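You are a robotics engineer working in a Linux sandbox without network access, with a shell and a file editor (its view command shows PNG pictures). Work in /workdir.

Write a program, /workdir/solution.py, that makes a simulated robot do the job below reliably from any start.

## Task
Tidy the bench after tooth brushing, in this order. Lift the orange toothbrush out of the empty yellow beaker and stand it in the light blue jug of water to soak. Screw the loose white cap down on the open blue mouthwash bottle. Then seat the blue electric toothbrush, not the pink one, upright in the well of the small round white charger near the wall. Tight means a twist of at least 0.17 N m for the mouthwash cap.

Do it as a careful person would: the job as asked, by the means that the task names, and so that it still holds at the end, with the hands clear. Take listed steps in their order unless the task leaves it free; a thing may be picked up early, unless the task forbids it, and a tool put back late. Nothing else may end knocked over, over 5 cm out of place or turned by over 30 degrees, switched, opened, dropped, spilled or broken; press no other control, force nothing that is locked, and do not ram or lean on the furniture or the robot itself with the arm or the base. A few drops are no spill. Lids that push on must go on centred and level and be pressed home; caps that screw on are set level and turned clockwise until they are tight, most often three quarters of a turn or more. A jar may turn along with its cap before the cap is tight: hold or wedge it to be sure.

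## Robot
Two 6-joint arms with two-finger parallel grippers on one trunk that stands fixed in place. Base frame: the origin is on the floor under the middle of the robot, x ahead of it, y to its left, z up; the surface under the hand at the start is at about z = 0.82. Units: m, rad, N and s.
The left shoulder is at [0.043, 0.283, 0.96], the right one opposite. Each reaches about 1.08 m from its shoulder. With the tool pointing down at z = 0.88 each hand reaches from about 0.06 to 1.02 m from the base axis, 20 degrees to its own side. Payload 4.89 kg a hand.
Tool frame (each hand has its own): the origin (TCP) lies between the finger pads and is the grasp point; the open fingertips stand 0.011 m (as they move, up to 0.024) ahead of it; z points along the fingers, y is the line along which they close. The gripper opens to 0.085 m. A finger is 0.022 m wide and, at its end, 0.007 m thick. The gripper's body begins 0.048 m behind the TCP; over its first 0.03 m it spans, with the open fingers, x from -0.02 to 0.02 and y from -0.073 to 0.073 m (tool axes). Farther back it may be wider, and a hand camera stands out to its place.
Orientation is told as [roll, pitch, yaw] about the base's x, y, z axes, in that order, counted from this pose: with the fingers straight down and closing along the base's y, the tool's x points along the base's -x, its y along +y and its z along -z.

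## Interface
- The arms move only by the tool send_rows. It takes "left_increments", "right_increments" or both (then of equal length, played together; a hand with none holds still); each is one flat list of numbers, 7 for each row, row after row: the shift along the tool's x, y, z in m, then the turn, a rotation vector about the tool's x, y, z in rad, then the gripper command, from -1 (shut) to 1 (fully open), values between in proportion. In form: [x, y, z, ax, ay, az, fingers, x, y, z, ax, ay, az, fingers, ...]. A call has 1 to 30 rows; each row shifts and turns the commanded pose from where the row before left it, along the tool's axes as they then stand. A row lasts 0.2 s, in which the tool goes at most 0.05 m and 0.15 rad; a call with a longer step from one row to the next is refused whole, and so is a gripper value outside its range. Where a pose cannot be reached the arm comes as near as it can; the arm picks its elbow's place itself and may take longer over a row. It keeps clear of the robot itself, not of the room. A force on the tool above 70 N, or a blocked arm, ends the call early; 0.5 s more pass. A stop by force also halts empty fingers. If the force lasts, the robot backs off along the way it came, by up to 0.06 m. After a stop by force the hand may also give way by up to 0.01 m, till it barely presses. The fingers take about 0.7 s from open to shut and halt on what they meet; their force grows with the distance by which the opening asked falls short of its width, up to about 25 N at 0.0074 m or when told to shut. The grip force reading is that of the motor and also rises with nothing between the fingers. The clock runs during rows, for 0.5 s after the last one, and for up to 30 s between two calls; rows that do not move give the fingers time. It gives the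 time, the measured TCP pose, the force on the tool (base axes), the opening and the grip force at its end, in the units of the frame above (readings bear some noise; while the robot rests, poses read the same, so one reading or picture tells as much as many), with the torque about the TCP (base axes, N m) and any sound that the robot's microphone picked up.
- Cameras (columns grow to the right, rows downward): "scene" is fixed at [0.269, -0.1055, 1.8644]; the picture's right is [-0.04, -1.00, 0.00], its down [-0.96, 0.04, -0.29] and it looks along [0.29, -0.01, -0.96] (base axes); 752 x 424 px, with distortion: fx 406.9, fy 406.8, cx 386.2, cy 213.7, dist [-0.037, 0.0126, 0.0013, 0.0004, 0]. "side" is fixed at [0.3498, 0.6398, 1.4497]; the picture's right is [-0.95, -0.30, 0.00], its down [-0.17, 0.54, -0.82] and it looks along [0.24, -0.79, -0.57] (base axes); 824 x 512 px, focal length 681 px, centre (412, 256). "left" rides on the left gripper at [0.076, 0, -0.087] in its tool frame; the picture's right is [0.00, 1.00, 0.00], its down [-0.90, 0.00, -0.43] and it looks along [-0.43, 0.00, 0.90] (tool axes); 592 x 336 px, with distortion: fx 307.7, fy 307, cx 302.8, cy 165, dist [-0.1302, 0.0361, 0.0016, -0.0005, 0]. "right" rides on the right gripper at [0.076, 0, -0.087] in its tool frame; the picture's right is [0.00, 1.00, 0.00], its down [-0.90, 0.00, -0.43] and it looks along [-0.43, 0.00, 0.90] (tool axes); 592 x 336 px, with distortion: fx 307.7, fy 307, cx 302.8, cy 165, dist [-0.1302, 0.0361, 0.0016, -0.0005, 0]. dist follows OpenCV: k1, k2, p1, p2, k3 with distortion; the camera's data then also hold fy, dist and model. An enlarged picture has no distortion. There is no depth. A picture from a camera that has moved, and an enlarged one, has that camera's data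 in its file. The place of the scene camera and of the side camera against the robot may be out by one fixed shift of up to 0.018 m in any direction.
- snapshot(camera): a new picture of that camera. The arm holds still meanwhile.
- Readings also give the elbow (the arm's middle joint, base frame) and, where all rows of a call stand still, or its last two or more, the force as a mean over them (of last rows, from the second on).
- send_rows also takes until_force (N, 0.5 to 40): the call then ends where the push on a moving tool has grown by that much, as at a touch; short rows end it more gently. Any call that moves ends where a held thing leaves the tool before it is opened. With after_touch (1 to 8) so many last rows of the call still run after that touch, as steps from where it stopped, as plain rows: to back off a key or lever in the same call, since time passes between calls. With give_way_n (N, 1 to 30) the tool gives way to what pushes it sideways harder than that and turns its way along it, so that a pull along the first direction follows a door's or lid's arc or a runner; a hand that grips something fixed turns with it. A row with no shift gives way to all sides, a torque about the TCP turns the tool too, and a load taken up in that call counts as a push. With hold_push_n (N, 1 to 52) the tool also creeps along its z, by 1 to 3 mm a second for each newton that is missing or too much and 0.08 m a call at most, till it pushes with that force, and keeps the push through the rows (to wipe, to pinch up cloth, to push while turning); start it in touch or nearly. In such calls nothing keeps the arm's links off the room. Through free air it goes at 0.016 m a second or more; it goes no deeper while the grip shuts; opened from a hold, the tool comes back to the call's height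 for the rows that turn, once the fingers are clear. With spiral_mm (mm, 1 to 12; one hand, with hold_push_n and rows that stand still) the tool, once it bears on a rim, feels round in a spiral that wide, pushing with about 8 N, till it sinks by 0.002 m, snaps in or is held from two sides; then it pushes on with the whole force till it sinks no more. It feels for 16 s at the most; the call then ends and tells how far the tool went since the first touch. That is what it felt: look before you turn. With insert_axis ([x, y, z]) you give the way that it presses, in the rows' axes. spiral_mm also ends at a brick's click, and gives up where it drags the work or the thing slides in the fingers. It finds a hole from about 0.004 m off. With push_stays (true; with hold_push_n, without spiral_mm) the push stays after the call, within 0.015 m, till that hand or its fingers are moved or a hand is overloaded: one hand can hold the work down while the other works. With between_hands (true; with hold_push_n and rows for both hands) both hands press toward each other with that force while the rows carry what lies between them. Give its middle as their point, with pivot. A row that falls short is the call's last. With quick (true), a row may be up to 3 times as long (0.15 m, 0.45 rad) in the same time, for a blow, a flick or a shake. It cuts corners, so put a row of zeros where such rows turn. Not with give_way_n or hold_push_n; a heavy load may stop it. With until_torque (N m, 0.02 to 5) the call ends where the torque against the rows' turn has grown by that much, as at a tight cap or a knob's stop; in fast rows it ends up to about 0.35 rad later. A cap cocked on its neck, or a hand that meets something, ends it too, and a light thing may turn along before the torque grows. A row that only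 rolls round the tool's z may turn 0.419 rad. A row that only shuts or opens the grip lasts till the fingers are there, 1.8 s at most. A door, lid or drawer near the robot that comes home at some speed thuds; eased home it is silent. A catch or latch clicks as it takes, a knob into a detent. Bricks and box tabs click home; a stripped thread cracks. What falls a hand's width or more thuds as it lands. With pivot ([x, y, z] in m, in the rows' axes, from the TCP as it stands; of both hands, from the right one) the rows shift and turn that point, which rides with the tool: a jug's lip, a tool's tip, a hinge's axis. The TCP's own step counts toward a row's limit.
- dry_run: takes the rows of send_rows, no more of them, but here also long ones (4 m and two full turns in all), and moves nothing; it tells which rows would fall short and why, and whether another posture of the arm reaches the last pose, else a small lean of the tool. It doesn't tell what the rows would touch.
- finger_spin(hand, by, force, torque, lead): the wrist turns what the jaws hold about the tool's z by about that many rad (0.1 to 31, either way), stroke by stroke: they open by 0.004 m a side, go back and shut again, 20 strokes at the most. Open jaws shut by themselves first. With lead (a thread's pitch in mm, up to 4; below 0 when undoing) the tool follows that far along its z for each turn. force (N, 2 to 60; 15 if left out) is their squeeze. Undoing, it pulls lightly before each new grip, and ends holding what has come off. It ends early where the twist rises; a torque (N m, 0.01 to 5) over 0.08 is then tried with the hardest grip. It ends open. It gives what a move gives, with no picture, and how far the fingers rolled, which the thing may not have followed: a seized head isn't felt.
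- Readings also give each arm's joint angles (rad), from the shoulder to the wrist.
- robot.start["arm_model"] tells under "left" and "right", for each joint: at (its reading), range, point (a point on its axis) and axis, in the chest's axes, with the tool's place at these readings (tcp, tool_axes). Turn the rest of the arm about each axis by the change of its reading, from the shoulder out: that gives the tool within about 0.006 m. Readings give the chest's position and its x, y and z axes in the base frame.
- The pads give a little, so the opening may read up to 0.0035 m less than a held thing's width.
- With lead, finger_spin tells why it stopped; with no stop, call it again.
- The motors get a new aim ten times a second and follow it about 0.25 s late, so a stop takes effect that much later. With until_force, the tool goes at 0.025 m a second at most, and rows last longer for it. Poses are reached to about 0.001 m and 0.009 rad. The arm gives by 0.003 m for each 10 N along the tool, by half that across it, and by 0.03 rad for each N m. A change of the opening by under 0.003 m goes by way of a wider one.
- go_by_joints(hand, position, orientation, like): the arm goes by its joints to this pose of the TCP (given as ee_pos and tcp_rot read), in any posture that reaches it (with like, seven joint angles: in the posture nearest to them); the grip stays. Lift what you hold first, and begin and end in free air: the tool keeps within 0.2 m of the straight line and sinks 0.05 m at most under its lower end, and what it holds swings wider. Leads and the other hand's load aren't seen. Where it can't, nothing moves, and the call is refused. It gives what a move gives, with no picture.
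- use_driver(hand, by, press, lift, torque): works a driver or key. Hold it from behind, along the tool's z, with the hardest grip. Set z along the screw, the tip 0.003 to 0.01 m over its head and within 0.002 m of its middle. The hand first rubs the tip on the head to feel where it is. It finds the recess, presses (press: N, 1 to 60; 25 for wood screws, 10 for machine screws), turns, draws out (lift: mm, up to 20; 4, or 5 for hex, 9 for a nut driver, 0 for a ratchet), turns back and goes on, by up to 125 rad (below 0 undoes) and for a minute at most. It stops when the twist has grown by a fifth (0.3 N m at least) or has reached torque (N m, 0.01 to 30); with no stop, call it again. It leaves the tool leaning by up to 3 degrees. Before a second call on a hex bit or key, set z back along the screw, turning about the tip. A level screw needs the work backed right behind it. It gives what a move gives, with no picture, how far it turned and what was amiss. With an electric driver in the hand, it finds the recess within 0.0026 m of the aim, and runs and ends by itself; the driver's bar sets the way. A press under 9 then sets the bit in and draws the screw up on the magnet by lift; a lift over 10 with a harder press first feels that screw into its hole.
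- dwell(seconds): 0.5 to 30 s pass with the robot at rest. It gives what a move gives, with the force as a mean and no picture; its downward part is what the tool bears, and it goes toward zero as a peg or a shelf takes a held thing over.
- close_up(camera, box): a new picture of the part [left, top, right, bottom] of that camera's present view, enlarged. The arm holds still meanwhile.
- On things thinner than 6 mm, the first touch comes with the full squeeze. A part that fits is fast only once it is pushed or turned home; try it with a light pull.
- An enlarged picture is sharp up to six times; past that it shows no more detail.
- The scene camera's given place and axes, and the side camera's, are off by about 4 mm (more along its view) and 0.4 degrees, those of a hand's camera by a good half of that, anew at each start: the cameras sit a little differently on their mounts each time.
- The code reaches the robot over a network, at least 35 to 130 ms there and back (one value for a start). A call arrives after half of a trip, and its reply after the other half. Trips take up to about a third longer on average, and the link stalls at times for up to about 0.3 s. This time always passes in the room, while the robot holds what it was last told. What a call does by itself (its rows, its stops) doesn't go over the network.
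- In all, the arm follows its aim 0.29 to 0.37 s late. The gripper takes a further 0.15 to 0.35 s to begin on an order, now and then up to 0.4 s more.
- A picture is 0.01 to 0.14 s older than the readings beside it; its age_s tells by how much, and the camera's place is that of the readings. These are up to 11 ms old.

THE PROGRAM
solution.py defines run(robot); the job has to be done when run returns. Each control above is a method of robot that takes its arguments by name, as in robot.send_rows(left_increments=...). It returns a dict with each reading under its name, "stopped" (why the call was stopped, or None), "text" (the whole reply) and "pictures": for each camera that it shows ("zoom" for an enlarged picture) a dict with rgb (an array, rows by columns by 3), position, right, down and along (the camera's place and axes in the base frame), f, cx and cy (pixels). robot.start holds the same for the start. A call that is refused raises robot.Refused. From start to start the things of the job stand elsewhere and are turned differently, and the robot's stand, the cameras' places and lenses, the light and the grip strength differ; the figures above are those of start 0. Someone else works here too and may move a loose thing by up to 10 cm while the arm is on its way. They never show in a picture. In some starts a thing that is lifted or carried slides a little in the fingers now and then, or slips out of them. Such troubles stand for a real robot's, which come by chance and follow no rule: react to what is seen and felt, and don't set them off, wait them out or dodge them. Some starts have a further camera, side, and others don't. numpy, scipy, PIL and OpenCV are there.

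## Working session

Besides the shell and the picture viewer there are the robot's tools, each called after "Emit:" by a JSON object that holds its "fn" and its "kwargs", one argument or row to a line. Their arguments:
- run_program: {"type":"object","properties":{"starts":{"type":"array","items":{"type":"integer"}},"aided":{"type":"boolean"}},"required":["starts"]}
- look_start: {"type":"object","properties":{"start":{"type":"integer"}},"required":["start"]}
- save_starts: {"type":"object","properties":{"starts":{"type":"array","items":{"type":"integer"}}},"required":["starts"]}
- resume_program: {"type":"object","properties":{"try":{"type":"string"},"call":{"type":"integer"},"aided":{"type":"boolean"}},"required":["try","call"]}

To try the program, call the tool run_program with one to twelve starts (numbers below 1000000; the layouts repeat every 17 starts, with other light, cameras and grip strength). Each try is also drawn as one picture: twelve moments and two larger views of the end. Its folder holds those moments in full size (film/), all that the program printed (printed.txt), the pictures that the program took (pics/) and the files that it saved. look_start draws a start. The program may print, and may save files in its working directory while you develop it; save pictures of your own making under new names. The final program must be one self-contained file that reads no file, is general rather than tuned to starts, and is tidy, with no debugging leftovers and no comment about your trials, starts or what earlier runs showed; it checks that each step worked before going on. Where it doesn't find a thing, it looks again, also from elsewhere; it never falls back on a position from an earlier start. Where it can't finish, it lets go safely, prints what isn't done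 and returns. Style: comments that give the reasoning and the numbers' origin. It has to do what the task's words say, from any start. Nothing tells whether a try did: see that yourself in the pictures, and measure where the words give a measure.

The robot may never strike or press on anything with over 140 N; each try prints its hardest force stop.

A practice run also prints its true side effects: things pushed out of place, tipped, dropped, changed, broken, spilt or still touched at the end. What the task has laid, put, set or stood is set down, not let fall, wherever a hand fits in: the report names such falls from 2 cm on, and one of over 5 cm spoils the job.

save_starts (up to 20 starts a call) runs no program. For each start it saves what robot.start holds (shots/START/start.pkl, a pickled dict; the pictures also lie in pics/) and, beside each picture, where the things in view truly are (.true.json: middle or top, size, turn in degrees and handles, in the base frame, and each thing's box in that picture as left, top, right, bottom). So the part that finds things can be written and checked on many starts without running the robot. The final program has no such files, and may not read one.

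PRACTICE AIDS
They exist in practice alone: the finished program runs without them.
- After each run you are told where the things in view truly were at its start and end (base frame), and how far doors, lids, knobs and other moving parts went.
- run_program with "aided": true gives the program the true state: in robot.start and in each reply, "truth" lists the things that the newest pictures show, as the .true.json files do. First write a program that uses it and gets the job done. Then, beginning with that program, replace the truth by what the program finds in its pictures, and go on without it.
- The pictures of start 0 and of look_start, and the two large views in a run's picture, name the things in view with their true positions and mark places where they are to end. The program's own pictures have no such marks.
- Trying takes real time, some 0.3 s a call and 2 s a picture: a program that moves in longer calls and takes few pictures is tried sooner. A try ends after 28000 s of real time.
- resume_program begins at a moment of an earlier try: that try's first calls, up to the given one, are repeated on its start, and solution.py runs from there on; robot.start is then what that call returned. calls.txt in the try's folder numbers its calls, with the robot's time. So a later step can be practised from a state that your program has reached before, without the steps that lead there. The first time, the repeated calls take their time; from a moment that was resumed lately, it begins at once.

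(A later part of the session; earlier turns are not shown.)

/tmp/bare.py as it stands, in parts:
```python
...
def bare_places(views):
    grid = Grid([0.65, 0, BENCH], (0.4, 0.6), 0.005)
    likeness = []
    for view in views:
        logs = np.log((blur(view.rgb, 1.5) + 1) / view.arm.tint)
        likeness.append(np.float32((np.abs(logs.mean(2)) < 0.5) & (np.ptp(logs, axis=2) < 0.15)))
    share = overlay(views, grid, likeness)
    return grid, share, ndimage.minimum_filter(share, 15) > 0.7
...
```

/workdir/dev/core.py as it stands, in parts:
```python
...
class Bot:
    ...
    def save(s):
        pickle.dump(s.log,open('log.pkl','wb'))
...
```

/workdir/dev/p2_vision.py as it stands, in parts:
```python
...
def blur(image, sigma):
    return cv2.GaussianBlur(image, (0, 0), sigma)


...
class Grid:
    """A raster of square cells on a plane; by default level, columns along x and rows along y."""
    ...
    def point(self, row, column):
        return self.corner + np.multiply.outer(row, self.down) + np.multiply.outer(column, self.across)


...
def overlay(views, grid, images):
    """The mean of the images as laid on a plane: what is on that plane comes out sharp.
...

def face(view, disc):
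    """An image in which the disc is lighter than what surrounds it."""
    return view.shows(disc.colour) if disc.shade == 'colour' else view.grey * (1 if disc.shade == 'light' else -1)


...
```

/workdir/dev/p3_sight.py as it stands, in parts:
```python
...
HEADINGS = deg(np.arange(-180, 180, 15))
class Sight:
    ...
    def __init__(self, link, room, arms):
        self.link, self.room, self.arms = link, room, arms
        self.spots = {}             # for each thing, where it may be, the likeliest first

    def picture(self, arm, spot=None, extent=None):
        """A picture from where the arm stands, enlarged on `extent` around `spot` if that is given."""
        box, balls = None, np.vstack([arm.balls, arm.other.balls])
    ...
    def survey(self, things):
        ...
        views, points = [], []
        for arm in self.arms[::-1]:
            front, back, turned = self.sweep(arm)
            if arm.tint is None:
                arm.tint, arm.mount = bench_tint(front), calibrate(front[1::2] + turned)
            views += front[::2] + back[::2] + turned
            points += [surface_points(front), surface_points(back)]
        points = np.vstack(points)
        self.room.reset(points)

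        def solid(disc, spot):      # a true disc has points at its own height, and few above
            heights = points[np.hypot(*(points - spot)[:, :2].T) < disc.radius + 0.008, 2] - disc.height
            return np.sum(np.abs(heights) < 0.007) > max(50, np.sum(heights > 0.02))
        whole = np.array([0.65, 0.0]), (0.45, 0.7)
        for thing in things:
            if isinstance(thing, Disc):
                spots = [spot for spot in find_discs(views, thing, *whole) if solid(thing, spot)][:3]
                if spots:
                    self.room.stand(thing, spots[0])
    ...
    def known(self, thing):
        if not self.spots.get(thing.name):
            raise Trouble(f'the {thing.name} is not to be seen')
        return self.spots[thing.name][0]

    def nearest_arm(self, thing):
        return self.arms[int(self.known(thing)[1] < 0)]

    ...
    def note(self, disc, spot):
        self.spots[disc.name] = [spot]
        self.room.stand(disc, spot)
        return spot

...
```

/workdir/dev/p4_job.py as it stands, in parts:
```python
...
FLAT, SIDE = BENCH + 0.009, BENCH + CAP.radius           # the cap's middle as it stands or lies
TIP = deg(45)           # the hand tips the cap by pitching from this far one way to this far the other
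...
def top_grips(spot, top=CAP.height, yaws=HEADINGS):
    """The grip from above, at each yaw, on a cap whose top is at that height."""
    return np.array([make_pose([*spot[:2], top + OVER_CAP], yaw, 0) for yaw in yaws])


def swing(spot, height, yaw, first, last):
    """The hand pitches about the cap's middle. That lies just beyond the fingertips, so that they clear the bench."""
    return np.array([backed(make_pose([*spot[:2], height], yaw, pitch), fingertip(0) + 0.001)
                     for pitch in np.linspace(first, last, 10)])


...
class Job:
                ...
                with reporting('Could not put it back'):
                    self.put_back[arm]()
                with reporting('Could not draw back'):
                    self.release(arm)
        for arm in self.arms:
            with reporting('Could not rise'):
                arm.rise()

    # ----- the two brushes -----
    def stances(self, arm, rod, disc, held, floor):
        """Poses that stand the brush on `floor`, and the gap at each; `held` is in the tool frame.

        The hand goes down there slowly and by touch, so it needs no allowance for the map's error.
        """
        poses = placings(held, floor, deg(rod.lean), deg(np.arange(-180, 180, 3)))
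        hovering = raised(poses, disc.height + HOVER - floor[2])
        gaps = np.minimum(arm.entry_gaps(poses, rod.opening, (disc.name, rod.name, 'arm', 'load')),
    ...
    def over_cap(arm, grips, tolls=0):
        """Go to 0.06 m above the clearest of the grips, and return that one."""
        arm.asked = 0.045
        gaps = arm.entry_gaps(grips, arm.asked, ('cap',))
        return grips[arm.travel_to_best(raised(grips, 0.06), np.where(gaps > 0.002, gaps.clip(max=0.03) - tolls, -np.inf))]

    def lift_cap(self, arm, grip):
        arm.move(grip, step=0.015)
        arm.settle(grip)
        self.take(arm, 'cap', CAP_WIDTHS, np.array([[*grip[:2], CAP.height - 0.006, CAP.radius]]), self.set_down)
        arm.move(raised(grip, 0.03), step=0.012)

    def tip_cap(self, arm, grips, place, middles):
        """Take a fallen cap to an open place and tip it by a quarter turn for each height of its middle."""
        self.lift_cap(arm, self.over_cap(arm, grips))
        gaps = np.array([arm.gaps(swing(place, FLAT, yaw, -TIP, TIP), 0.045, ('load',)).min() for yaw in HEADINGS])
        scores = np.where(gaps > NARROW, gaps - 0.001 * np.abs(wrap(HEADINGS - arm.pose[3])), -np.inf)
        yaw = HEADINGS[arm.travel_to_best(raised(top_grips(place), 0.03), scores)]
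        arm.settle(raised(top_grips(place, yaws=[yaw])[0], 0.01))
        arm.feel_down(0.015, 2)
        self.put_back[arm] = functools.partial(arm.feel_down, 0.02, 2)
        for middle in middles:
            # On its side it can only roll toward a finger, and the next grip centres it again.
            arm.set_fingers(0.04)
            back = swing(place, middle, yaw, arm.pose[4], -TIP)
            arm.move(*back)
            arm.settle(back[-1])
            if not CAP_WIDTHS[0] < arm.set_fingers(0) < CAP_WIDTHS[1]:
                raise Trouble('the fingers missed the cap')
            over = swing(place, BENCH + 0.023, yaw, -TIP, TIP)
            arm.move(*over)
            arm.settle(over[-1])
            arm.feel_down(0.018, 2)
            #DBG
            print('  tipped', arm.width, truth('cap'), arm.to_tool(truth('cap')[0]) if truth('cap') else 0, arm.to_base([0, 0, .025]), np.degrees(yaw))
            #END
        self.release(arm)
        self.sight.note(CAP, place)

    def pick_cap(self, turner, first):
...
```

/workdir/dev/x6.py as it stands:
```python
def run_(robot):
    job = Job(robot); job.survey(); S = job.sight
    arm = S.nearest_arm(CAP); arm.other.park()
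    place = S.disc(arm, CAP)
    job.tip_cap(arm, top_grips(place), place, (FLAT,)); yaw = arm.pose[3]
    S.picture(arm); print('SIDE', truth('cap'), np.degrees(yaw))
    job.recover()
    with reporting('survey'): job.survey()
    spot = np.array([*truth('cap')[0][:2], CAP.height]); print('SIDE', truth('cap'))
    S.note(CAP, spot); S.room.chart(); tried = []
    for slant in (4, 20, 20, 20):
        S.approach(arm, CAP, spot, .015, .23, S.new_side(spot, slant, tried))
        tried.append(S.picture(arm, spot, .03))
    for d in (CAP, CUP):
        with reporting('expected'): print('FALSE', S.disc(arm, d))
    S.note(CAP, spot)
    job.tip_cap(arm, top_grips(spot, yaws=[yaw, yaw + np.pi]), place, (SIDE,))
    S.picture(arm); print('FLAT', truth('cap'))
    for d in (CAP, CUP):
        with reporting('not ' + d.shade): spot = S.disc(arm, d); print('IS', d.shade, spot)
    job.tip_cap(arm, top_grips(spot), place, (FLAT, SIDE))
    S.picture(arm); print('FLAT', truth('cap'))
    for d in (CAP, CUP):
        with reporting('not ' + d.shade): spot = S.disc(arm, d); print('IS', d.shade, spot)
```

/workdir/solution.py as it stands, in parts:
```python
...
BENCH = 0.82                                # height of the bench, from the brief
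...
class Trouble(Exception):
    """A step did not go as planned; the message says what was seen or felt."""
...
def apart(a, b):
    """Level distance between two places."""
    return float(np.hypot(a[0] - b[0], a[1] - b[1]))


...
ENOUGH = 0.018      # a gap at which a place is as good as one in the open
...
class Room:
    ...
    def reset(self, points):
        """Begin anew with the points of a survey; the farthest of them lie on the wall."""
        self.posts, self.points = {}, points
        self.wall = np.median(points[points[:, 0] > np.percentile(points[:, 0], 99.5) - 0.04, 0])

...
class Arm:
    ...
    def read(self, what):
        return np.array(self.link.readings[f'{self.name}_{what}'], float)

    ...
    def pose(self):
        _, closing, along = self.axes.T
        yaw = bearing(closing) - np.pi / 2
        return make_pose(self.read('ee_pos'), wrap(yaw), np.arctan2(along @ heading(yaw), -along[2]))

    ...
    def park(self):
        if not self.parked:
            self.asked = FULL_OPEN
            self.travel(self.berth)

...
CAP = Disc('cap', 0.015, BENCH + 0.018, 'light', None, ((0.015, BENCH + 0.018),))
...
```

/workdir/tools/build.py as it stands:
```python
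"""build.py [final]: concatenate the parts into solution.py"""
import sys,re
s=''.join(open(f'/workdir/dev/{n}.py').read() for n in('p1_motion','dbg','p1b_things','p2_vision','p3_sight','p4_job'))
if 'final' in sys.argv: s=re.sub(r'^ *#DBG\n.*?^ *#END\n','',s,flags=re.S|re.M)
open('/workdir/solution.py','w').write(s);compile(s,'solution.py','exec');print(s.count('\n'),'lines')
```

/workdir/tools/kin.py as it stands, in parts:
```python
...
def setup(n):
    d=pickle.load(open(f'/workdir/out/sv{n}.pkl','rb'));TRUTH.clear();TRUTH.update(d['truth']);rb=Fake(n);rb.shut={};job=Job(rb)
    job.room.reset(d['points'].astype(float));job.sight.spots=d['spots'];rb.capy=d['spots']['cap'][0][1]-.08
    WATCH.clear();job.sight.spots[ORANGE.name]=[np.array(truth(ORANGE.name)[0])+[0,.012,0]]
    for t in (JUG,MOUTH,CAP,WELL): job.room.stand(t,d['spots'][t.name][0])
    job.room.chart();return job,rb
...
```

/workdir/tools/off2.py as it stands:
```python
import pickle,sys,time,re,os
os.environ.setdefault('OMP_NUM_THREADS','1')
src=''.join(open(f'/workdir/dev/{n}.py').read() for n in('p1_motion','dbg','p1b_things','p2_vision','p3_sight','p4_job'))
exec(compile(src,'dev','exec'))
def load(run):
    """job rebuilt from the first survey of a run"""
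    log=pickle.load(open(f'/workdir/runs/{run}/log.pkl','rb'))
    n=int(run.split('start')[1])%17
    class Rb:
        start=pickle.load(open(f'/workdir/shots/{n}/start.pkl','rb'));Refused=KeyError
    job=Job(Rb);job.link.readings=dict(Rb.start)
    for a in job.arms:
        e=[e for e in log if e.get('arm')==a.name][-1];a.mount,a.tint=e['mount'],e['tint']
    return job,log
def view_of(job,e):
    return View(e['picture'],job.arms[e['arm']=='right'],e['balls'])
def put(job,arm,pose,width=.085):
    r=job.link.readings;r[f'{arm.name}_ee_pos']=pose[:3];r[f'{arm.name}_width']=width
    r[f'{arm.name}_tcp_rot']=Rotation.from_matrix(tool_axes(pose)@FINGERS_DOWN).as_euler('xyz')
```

View /workdir/m.png

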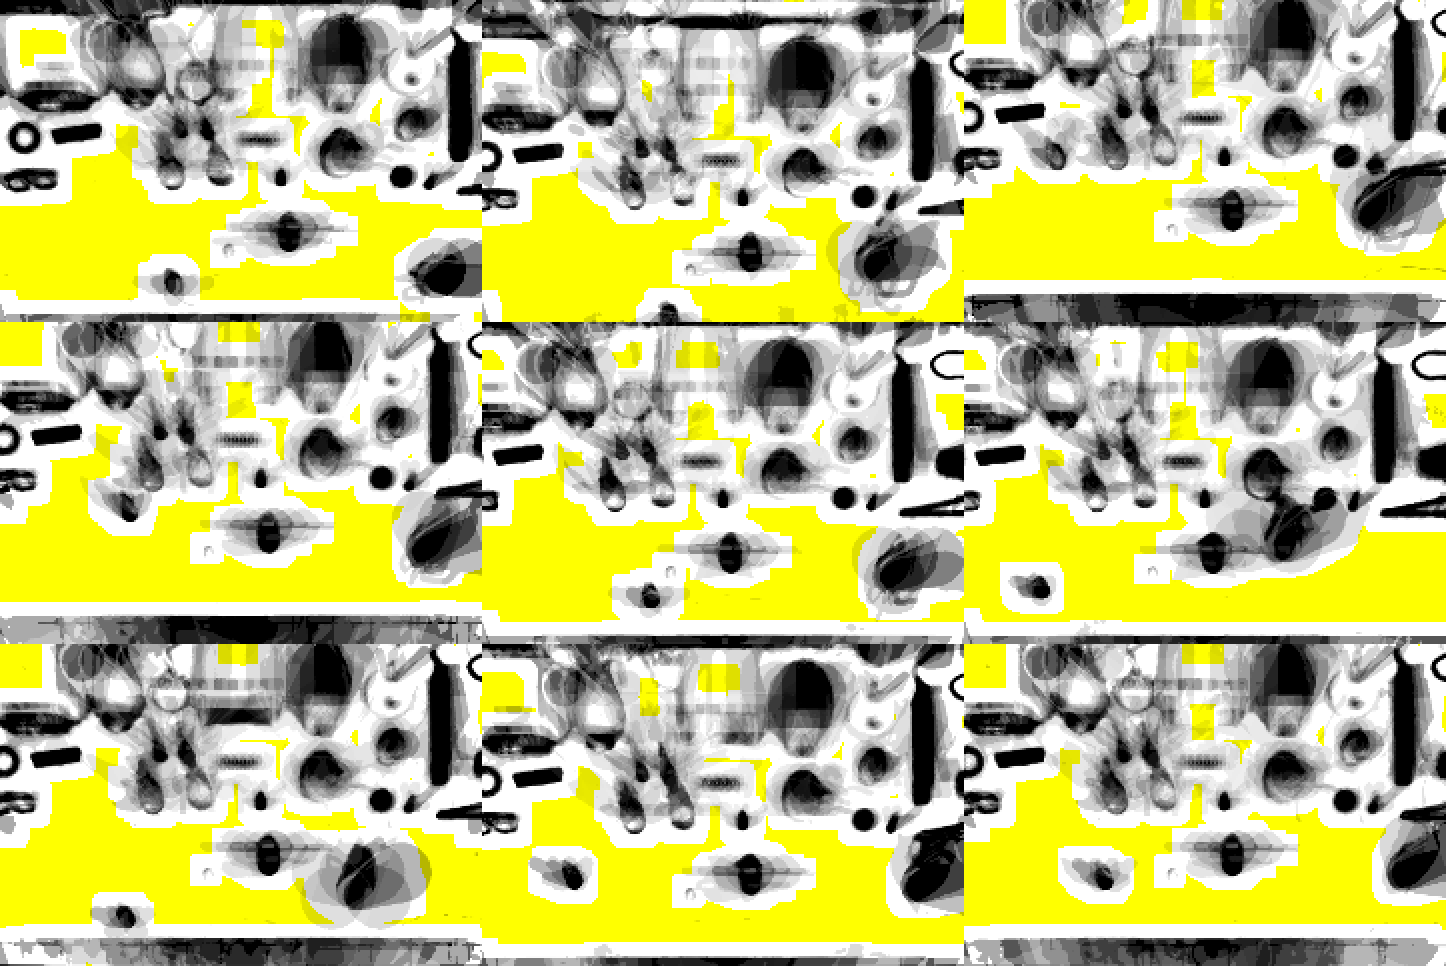

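```bash
cd /workdir && python3 - <<'EOF'
import re
def sub(f,a,b):
    s=open(f).read();assert s.count(a)==1,(f,a,s.count(a));open(f,'w').write(s.replace(a,b))
sub('dev/p2_vision.py','''def face(view, disc):''','''def bare_places(views):
    """Places 0.03 m apart, within easy reach, with nothing but bench for 0.035 m around; the map misses flat things."""
    grid, likeness = Grid([0.56, 0, BENCH], (0.21, 0.51), 0.005), []
    for view in views:
        # The arms' shadows darken the bench by up to a third, but leave its hue.
        logs = np.log((blur(view.rgb, 1.5) + 1) / view.arm.tint)
        likeness.append(np.float32((np.abs(logs.mean(2)) < 0.5) & (np.ptp(logs, axis=2) < 0.15)))
    bare = ndimage.minimum_filter(overlay(views, grid, likeness), 15, mode='constant') > 0.7
    return grid.point(*6 * np.argwhere(bare[::6, ::6]).T)


def face(view, disc):''')
sub('dev/p3_sight.py','''the likeliest first

    def picture''','''the likeliest first
        self.bare = []              # places where a thing could be laid down

    def picture''')
sub('dev/p3_sight.py','''        self.room.reset(points)
''','''        self.room.reset(points)
        self.bare = bare_places(views)
''')
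sub('dev/p4_job.py','''    # ----- the two brushes -----''','''    def open_place(self, arm, name, gaps_at):
        """The nearest bare place where the hand has room, and the gap there for each of the HEADINGS."""
        for spot in sorted(self.sight.bare, key=lambda spot: apart(spot, arm.pose)):
            gaps = gaps_at(spot)
            if gaps.max() > ENOUGH:
                return spot, gaps
        raise Trouble(f'there is no open place to lay the {name} down')

    # ----- the two brushes -----''')
sub('dev/p4_job.py','''    def tip_cap(self, arm, grips, place, middles):
        """Take a fallen cap to an open place and tip it by a quarter turn for each height of its middle."""
        self.lift_cap(arm, self.over_cap(arm, grips))
        gaps = np.array([arm.gaps(swing(place, FLAT, yaw, -TIP, TIP), 0.045, ('load',)).min() for yaw in HEADINGS])
''','''    def tip_cap(self, arm, grips, middles):
        """Take a fallen cap to an open place and tip it by a quarter turn for each height of its middle."""
        def gaps_at(spot):
            poses = np.vstack([swing(spot, FLAT, yaw, -TIP, TIP) for yaw in HEADINGS])
            return arm.gaps(poses, 0.045, ('load',)).reshape(len(HEADINGS), -1).min(1)
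        self.lift_cap(arm, self.over_cap(arm, grips))
        place, gaps = self.open_place(arm, 'cap', gaps_at)
''')
sub('dev/p4_job.py','''        self.sight.note(CAP, place)
''','''        self.sight.note(CAP, np.array([*place[:2], CAP.height]))
''')
s=open('dev/x6.py').read().replace(', place, (',', (');open('dev/x6.py','w').write(s)
EOF
python3 tools/build.py && cat dev/x6.py >> solution.py
cat > /tmp/sw.py <<'EOF'
__name__='x'
exec(open('/workdir/tools/kin.py').read())
for n in (1,5,13,0,7):
    job,rb=setup(n);S=job.sight;arm=S.nearest_arm(CAP)
    j2,log=load('017_start18');S.bare=bare_places([view_of(j2,e) for e in log[:32] if 'picture' in e]);print(S.bare.shape,S.bare.min(0),S.bare.max(0))
    arm.other.park();t=time.process_time()
    job.tip_cap(arm,top_grips(S.known(CAP)),())
    print(n,S.known(CAP),np.degrees(arm.pose[3]),time.process_time()-t)
EOF
python3 /tmp/sw.py
```

```text
1860 lines
(136, 3) [ 0.41 -0.45  0.82] [0.71 0.45 0.82]
   right travel to [ 0.35 -0.6   1.2 ] [0. 0.] gaps [0.04] t 0.0
   left travel to [0.419 0.03  0.909] [-105.    0.] gaps [0.039, 0.038, 0.031] t 2.7
   left travel to [0.44  0.12  0.879] [-120.    0.] gaps [0.026] t 13.0
1 [0.44  0.12  0.838] -119.99999999999997 0.4056083939999997
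(136, 3) [ 0.41 -0.45  0.82] [0.71 0.45 0.82]
   right travel to [ 0.35 -0.6   1.2 ] [0. 0.] gaps [0.04] t 0.0
   left travel to [0.469 0.08  0.909] [-105.    0.] gaps [0.037, 0.031] t 3.1
   left travel to [0.44  0.12  0.879] [-120.    0.] gaps [0.023] t 12.3
5 [0.44  0.12  0.838] -119.99999999999997 0.5014117850000002
(136, 3) [ 0.41 -0.45  0.82] [0.71 0.45 0.82]
   right travel to [ 0.35 -0.6   1.2 ] [0. 0.] gaps [0.04] t 0.0
   left travel to [0.419 0.08  0.909] [-30.   0.] gaps [0.039, 0.035] t 4.2
   left travel to [0.41  0.24  0.879] [-90.   0.] gaps [0.03, 0.038] t 11.5
13 [0.41  0.24  0.838] -89.99999999999999 1.8498342699999988
(136, 3) [ 0.41 -0.45  0.82] [0.71 0.45 0.82]
   right travel to [ 0.35 -0.6   1.2 ] [0. 0.] gaps [0.04] t 0.0
   left travel to [0.419 0.08  0.909] [-105.    0.] gaps [0.038, 0.031] t 2.9
   left travel to [0.44  0.15  0.879] [-120.    0.] gaps [0.023] t 12.1
0 [0.44  0.15  0.838] -119.99999999999997 0.46368230200000227
(136, 3) [ 0.41 -0.45  0.82] [0.71 0.45 0.82]
   right travel to [ 0.35 -0.6   1.2 ] [0. 0.] gaps [0.04] t 0.0
   left travel to [0.47  0.08  0.909] [75.  0.] gaps [0.038, 0.031] t 3.1
   left travel to [0.44  0.12  0.879] [60.  0.] gaps [0.028] t 10.8
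7 [0.44  0.12  0.838] 59.999999999999986 0.3288970680000034
```

Emit:
{"fn": "run_program", "kwargs": {
  "starts": [18,22,30],
  "aided": true
}}

```text
start 18: the program crashed; ended at 135 s after 125 calls; force stops 0; side effects: cab bottle5/cap tipped; picture: runs/019_start18/film.png
truly, at the start (base frame, m): toothbrush middle [0.45, -0.122, 0.918], turned -90.0 degrees; mouthwash bottle middle [0.337, 0.166, 0.874], turned -31.0 degrees; electric toothbrush middle [0.72, 0.15, 0.941], turned -90.0 degrees; toothbrush charger well top [0.841, 0.112, 0.834], turned -84.0 degrees; mouthwash cap middle [0.605, 0.17, 0.982], turned -90.0 degrees; nail polish cap middle [0.6, -0.1, 0.858], turned -90.0 degrees; hand soap pump middle [0.604, 0.05, 0.975], slid to -0.0 (shut 0.0, open 0.012); wax pot middle [0.64, -0.272, 0.864], turned -110.0 degrees; mouthwash bottle middle [0.605, 0.17, 0.904], turned -90.0 degrees; nail polish bottle middle [0.6, -0.1, 0.837], turned -90.0 degrees; beaker middle [0.45, -0.12, 0.865], turned -90.0 degrees; gel nail tip middle [0.69, -0.083, 0.849], turned -90.0 degrees; gel nail tip middle [0.69, -0.064, 0.849], turned -90.0 degrees; toothbrush key middle [0.703, 0.15, 0.92], slid to -0.0 (shut 0.0, open 0.003); wax warmer dial middle [0.768, -0.245, 0.857], turned to 0.0 degrees (shut 0.0, open 180.0); gel nail tip middle [0.69, -0.045, 0.849], turned -90.0 degrees
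truly, at the end (base frame, m): toothbrush middle [0.45, -0.122, 0.918], turned -90.0 degrees; mouthwash bottle middle [0.337, 0.166, 0.874], turned -31.0 degrees; electric toothbrush middle [0.72, 0.15, 0.941], turned -90.0 degrees; toothbrush charger well top [0.841, 0.112, 0.834], turned -84.0 degrees; mouthwash cap middle [0.402, 0.059, 0.829], turned 24.0 degrees; mouthwash bottle middle [0.605, 0.17, 0.904], turned -90.0 degrees; hand soap bottle middle [0.615, 0.05, 0.886], turned -90.0 degrees; hand soap pump middle [0.604, 0.05, 0.975], slid to -0.0 (shut 0.0, open 0.012); mouthwash cap middle [0.605, 0.17, 0.982], turned -90.0 degrees; beaker middle [0.45, -0.12, 0.865], turned -90.0 degrees; toothbrush key middle [0.703, 0.15, 0.92], slid to -0.0 (shut 0.0, open 0.003); toothbrush key middle [0.703, 0.085, 0.92], slid to -0.0 (shut 0.0, open 0.003); nail polish cap middle [0.6, -0.1, 0.858], turned -90.0 degrees; nail polish bottle middle [0.6, -0.1, 0.837], turned -90.0 degrees; middle bench drawer middle [0.51, -0.051, 0.669], slid to 0.0 (shut 0.0, open 0.4); gel nail tip middle [0.69, -0.007, 0.849], turned -90.0 degrees
truly, parts that move: hand soap pump slides from 0 (shut) to 12 (open) mm: -0 at the start, -0 to -0 on the way, -0 at the end; toothbrush key slides from 0 (shut) to 3 (open) mm: -0 at the start, -0 to -0 on the way, -0 at the end; wax warmer dial turns from 0 (shut) to 180 (open) degrees: 0 at the start, 0 to 0 on the way, 0 at the end; nail lamp key slides from 0 (shut) to 3 (open) mm: -0 at the start, -0 to -0 on the way, -0 at the end; sun cream flip lid turns from 0 (shut) to 150 (open) degrees: -0 at the start, -0 to -0 on the way, -0 at the end; hand cream flip lid turns from 0 (shut) to 150 (open) degrees: -0 at the start, -0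 to -0 on the way, -0 at the end; hand cream flip lid turns from 0 (shut) to 150 (open) degrees: -0 at the start, -0 to -0 on the way, -0 at the end; hand cream flip lid turns from 0 (shut) to 150 (open) degrees: -0 at the start, -0 to -0 on the way, -0 at the end
  SLID cap [71.8  2.5 30.4] t 134.7 w 0.0 ([0.402, 0.059, 0.829], 24.0, 180)

Traceback (most recent call last):
  File "solution.py", line 1827, in run
    run_(robot)
    ~~~~^^^^^^^
  File "solution.py", line 1867, in run_
    job.tip_cap(arm, top_grips(place), (FLAT,)); yaw = arm.pose[3]
    ~~~~~~~~~~~^^^^^^^^^^^^^^^^^^^^^^^^^^^^^^^^
  File "solution.py", line 1684, in tip_cap
    arm.settle(raised(top_grips(place, yaws=[yaw])[0], 0.01))
    ~~~~~~~~~~^^^^^^^^^^^^^^^^^^^^^^^^^^^^^^^^^^^^^^^^^^^^^^^
  File "solution.py", line 512, in settle
    self.move(pose)
    ~~~~~~~~~^^^^^^
  File "solution.py", line 505, in move
    raise Trouble(f'the {self.name} arm did not arrive: {stopped}')
<run_path>.Trouble: the left arm did not arrive: stopped in row 1 (left hand): the held thing left the tool; the commanded pose is now the measured one

start 22: the program ran to its end; ended at 545 s after 451 calls; force stops 0; side effects: none; picture: runs/019_start22/film.png
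truly, at the start (base frame, m): toothbrush middle [0.5, -0.072, 0.918], turned -90.0 degrees; mouthwash bottle middle [0.648, 0.367, 0.874], turned 0.0 degrees; electric toothbrush middle [0.77, 0.2, 0.941], turned -90.0 degrees; toothbrush charger well top [0.905, 0.176, 0.834], turned 143.0 degrees; mouthwash cap middle [0.655, 0.22, 0.982], turned -90.0 degrees; beaker middle [0.5, -0.07, 0.865], turned -90.0 degrees; folded glasses middle [0.65, 0.57, 0.841], turned -85.0 degrees; nail polish cap middle [0.65, -0.05, 0.858], turned -90.0 degrees; mouthwash bottle middle [0.655, 0.22, 0.904], turned -90.0 degrees; comb middle [0.765, 0.46, 0.822], turned -82.0 degrees; UV start key middle [0.842, 0.455, 0.865], slid to -0.0 (shut 0.0, open 0.003); wax pot middle [0.69, -0.222, 0.864], turned -110.0 degrees; hand soap pump middle [0.654, 0.1, 0.975], slid to -0.0 (shut 0.0, open 0.012); water jug middle [0.496, -0.413, 0.895], turned 170.0 degrees; nail polish bottle middle [0.65, -0.05, 0.837], turned -90.0 degrees; jade bangle middle [0.755, 0.59, 0.825], turned -90.0 degrees
truly, at the end (base frame, m): toothbrush middle [0.5, -0.072, 0.918], turned -90.0 degrees; mouthwash bottle middle [0.648, 0.367, 0.874], turned 0.0 degrees; electric toothbrush middle [0.77, 0.2, 0.941], turned -90.0 degrees; toothbrush charger well top [0.905, 0.176, 0.834], turned 143.0 degrees; mouthwash cap middle [0.41, 0.211, 0.829], turned 163.0 degrees; beaker middle [0.5, -0.07, 0.865], turned -90.0 degrees; hand soap pump middle [0.654, 0.1, 0.975], slid to -0.0 (shut 0.0, open 0.012); mouthwash cap middle [0.655, 0.22, 0.982], turned -90.0 degrees; hand soap bottle middle [0.665, 0.1, 0.886], turned -90.0 degrees; mouthwash bottle middle [0.655, 0.22, 0.904], turned -90.0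 degrees; nail polish cap middle [0.65, -0.05, 0.858], turned -90.0 degrees; water jug middle [0.496, -0.413, 0.895], turned 170.0 degrees; middle bench drawer middle [0.56, -0.001, 0.669], slid to 0.0 (shut 0.0, open 0.4); nail polish bottle middle [0.65, -0.05, 0.837], turned -90.0 degrees
truly, parts that move: UV start key slides from 0 (shut) to 3 (open) mm: -0 at the start, -0 to -0 on the way, -0 at the end; hand soap pump slides from 0 (shut) to 12 (open) mm: -0 at the start, -0 to -0 on the way, -0 at the end; wax warmer dial turns from 0 (shut) to 180 (open) degrees: 0 at the start, 0 to 0 on the way, 0 at the end; toothbrush key slides from 0 (shut) to 3 (open) mm: -0 at the start, -0 to -0 on the way, -0 at the end; sun cream flip lid turns from 0 (shut) to 150 (open) degrees: -0 at the start, -0 to -0 on the way, -0 at the end; hand cream flip lid turns from 0 (shut) to 150 (open) degrees: -0 at the start, -0 to -0 on the way, -0 at the end; nail lamp key slides from 0 (shut) to 3 (open) mm: -0 at the start, -0 to -0 on the way, -0 at the end; makeup mirror head turns from 0 (shut) to 35 (open) degrees: -0 at the start, -0 to -0 on the way, -0 at the end
  SLID cap [-0.1  0.1  5.1] t 156.0 w 0.0294 ([0.44, 0.119, 0.829], -105.0, 0)
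SIDE ([0.435, 0.122, 0.835], 149.0, 90) -119.88986822303897
SIDE ([0.435, 0.122, 0.835], 149.0, 90)
expected: the cap is not to be seen.
expected: the cap is not to be seen.
  SLID cap [ 0.7  0.4 11.8] t 403.3 w 0.0292 ([0.411, 0.211, 0.835], 115.0, 92)
FLAT ([0.41, 0.211, 0.829], 57.0, 180)
not light: the cap is not to be seen.
IS dark [0.4097 0.2112 0.8378]
  SLID cap [-0.4  0.   4.3] t 475.4 w 0.0298 ([0.41, 0.21, 0.829], 73.0, 179)
FLAT ([0.41, 0.211, 0.829], 163.0, 0)
IS light [0.4099 0.2114 0.8383]
not dark: the cap is not to be seen.

start 30: the program ran to its end; ended at 537 s after 466 calls; force stops 0; side effects: none; picture: runs/019_start30/film.png
truly, at the start (base frame, m): toothbrush middle [0.45, -0.072, 0.918], turned -90.0 degrees; mouthwash bottle middle [0.528, 0.195, 0.874], turned 159.0 degrees; electric toothbrush middle [0.72, 0.2, 0.941], turned -90.0 degrees; toothbrush charger well top [0.819, 0.171, 0.834], turned -163.0 degrees; mouthwash cap middle [0.605, 0.22, 0.982], turned -90.0 degrees; nail polish cap middle [0.6, -0.05, 0.858], turned -90.0 degrees; beaker middle [0.45, -0.07, 0.865], turned -90.0 degrees; hand soap pump middle [0.604, 0.1, 0.975], slid to -0.0 (shut 0.0, open 0.012); nail polish bottle middle [0.6, -0.05, 0.837], turned -90.0 degrees; wax pot middle [0.64, -0.222, 0.864], turned -110.0 degrees; mouthwash bottle middle [0.605, 0.22, 0.904], turned -90.0 degrees; gel nail tip middle [0.69, -0.033, 0.849], turned -90.0 degrees; toothbrush key middle [0.703, 0.2, 0.92], slid to -0.0 (shut 0.0, open 0.003); gel nail tip middle [0.69, -0.014, 0.849], turned -90.0 degrees; gel nail tip middle [0.69, 0.005, 0.849], turned -90.0 degrees; UV start key middle [0.792, 0.455, 0.865], slid to -0.0 (shut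 0.0, open 0.003)
truly, at the end (base frame, m): toothbrush middle [0.45, -0.072, 0.918], turned -90.0 degrees; mouthwash bottle middle [0.528, 0.195, 0.874], turned 159.0 degrees; electric toothbrush middle [0.72, 0.2, 0.941], turned -90.0 degrees; toothbrush charger well top [0.819, 0.171, 0.834], turned -163.0 degrees; mouthwash cap middle [0.41, 0.299, 0.829], turned -131.0 degrees; mouthwash cap middle [0.605, 0.22, 0.982], turned -90.0 degrees; mouthwash bottle middle [0.605, 0.22, 0.904], turned -90.0 degrees; hand soap pump middle [0.604, 0.1, 0.975], slid to -0.0 (shut 0.0, open 0.012); hand soap bottle middle [0.615, 0.1, 0.886], turned -90.0 degrees; toothbrush key middle [0.703, 0.2, 0.92], slid to -0.0 (shut 0.0, open 0.003); toothbrush key middle [0.703, 0.135, 0.92], slid to -0.0 (shut 0.0, open 0.003); folded glasses middle [0.6, 0.57, 0.841], turned -85.0 degrees; electric toothbrush middle [0.72, 0.135, 0.941], turned -90.0 degrees; beaker middle [0.45, -0.07, 0.865], turned -90.0 degrees; comb middle [0.715, 0.46, 0.822], turned -82.0 degrees; water jug middle [0.393, -0.359, 0.895], turned -141.0 degrees
truly, parts that move: hand soap pump slides from 0 (shut) to 12 (open) mm: -0 at the start, -0 to -0 on the way, -0 at the end; toothbrush key slides from 0 (shut) to 3 (open) mm: -0 at the start, -0 to -0 on the way, -0 at the end; UV start key slides from 0 (shut) to 3 (open) mm: -0 at the start, -0 to -0 on the way, -0 at the end; sprung arm of the tongs turns from 0 (shut) to 12 (open) degrees: 12 at the start, 12 to 12 on the way, 12 at the end; sun cream flip lid turns from 0 (shut) to 150 (open) degrees: -0 at the start, -0 to -0 on the way, -0 at the end; baby oil flip cap turns from 0 (shut) to 150 (open) degrees: -0 at the start, -0 to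 -0 on the way, -0 at the end; hand cream flip lid turns from 0 (shut) to 150 (open) degrees: -0 at the start, -0 to -0 on the way, -0 at the end; nail lamp key slides from 0 (shut) to 3 (open) mm: -0 at the start, -0 to -0 on the way, -0 at the end
  SLID cap [-0.8 -0.6  4.2] t 151.1 w 0.0295 ([0.41, 0.179, 0.829], -90.0, 0)
SIDE ([0.413, 0.18, 0.835], -14.0, 90) 75.28394796616566
SIDE ([0.413, 0.18, 0.835], -14.0, 90)
expected: the cap is not to be seen.
expected: the cap is not to be seen.
  SLID cap [ 0.8 -0.1 11.9] t 387.9 w 0.0299 ([0.41, 0.299, 0.835], -32.0, 90)
FLAT ([0.409, 0.299, 0.829], 43.0, 180)
not light: the cap is not to be seen.
IS dark [0.4086 0.2998 0.8385]
  SLID cap [ 0.6 -0.2  5.2] t 465.2 w 0.0296 ([0.411, 0.301, 0.829], 57.0, 180)
FLAT ([0.41, 0.299, 0.829], -131.0, 0)
IS light [0.4098 0.2998 0.8376]
not dark: the cap is not to be seen.
```

```bash
cd /workdir && cat > /tmp/side.py <<'EOF'
exec(open('/workdir/tools/off2.py').read())
ims=[]
for run in ('019_start22','019_start30'):
    job,log=load(run)
    es=[e for e in log if 'picture' in e and e['by'][-1]=='run_' and e['spot'] is not None]
    print([(e['truth']['mouthwash cap']) for e in es][:1])
    ims.append(np.hstack([e['picture']['rgb'][:335,100:492] for e in es]))
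from PIL import Image
Image.fromarray(np.vstack(ims)).save('/workdir/m.png')
EOF
python3 /tmp/side.py; grep -n "survey cap" runs/019_start*/dbg.txt
```

```text
[{'name': 'mouthwash cap', 'centre': [0.435, 0.122, 0.835], 'size': [0.03, 0.03, 0.018], 'yaw': 149.0, 'tilt': 90, 'foot_top_z': [0.819, 0.851]}]
[{'name': 'mouthwash cap', 'centre': [0.413, 0.18, 0.835], 'size': [0.03, 0.03, 0.018], 'yaw': -14.0, 'tilt': 90, 'foot_top_z': [0.819, 0.851]}]
runs/019_start18/dbg.txt:40:  survey cap [([0.419, 0.029, 0.838], 0.94), ([0.698, 0.533, 0.838], 0.79)] ([0.42, 0.03, 0.829], -90.0, 0)
runs/019_start22/dbg.txt:40:  survey cap [([0.47, 0.081, 0.838], 0.94), ([0.68, -0.66, 0.838], 0.59), ([0.644, 0.534, 0.838], 0.48)] ([0.47, 0.08, 0.829], -90.0, 0)
runs/019_start22/dbg.txt:95:  survey cap [([0.679, -0.656, 0.838], 0.57), ([0.643, 0.532, 0.838], 0.52)] ([0.435, 0.122, 0.835], 149.0, 90)
runs/019_start30/dbg.txt:40:  survey cap [([0.419, 0.08, 0.838], 0.94), ([0.698, 0.583, 0.838], 0.79), ([0.559, -0.377, 0.838], 0.5)] ([0.42, 0.08, 0.829], -90.0, 0)
runs/019_start30/dbg.txt:95:  survey cap [([0.699, 0.584, 0.838], 0.81), ([1.076, 0.556, 0.838], 0.5), ([0.412, 0.181, 0.838], 0.5)] ([0.413, 0.18, 0.835], -14.0, 90)
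```

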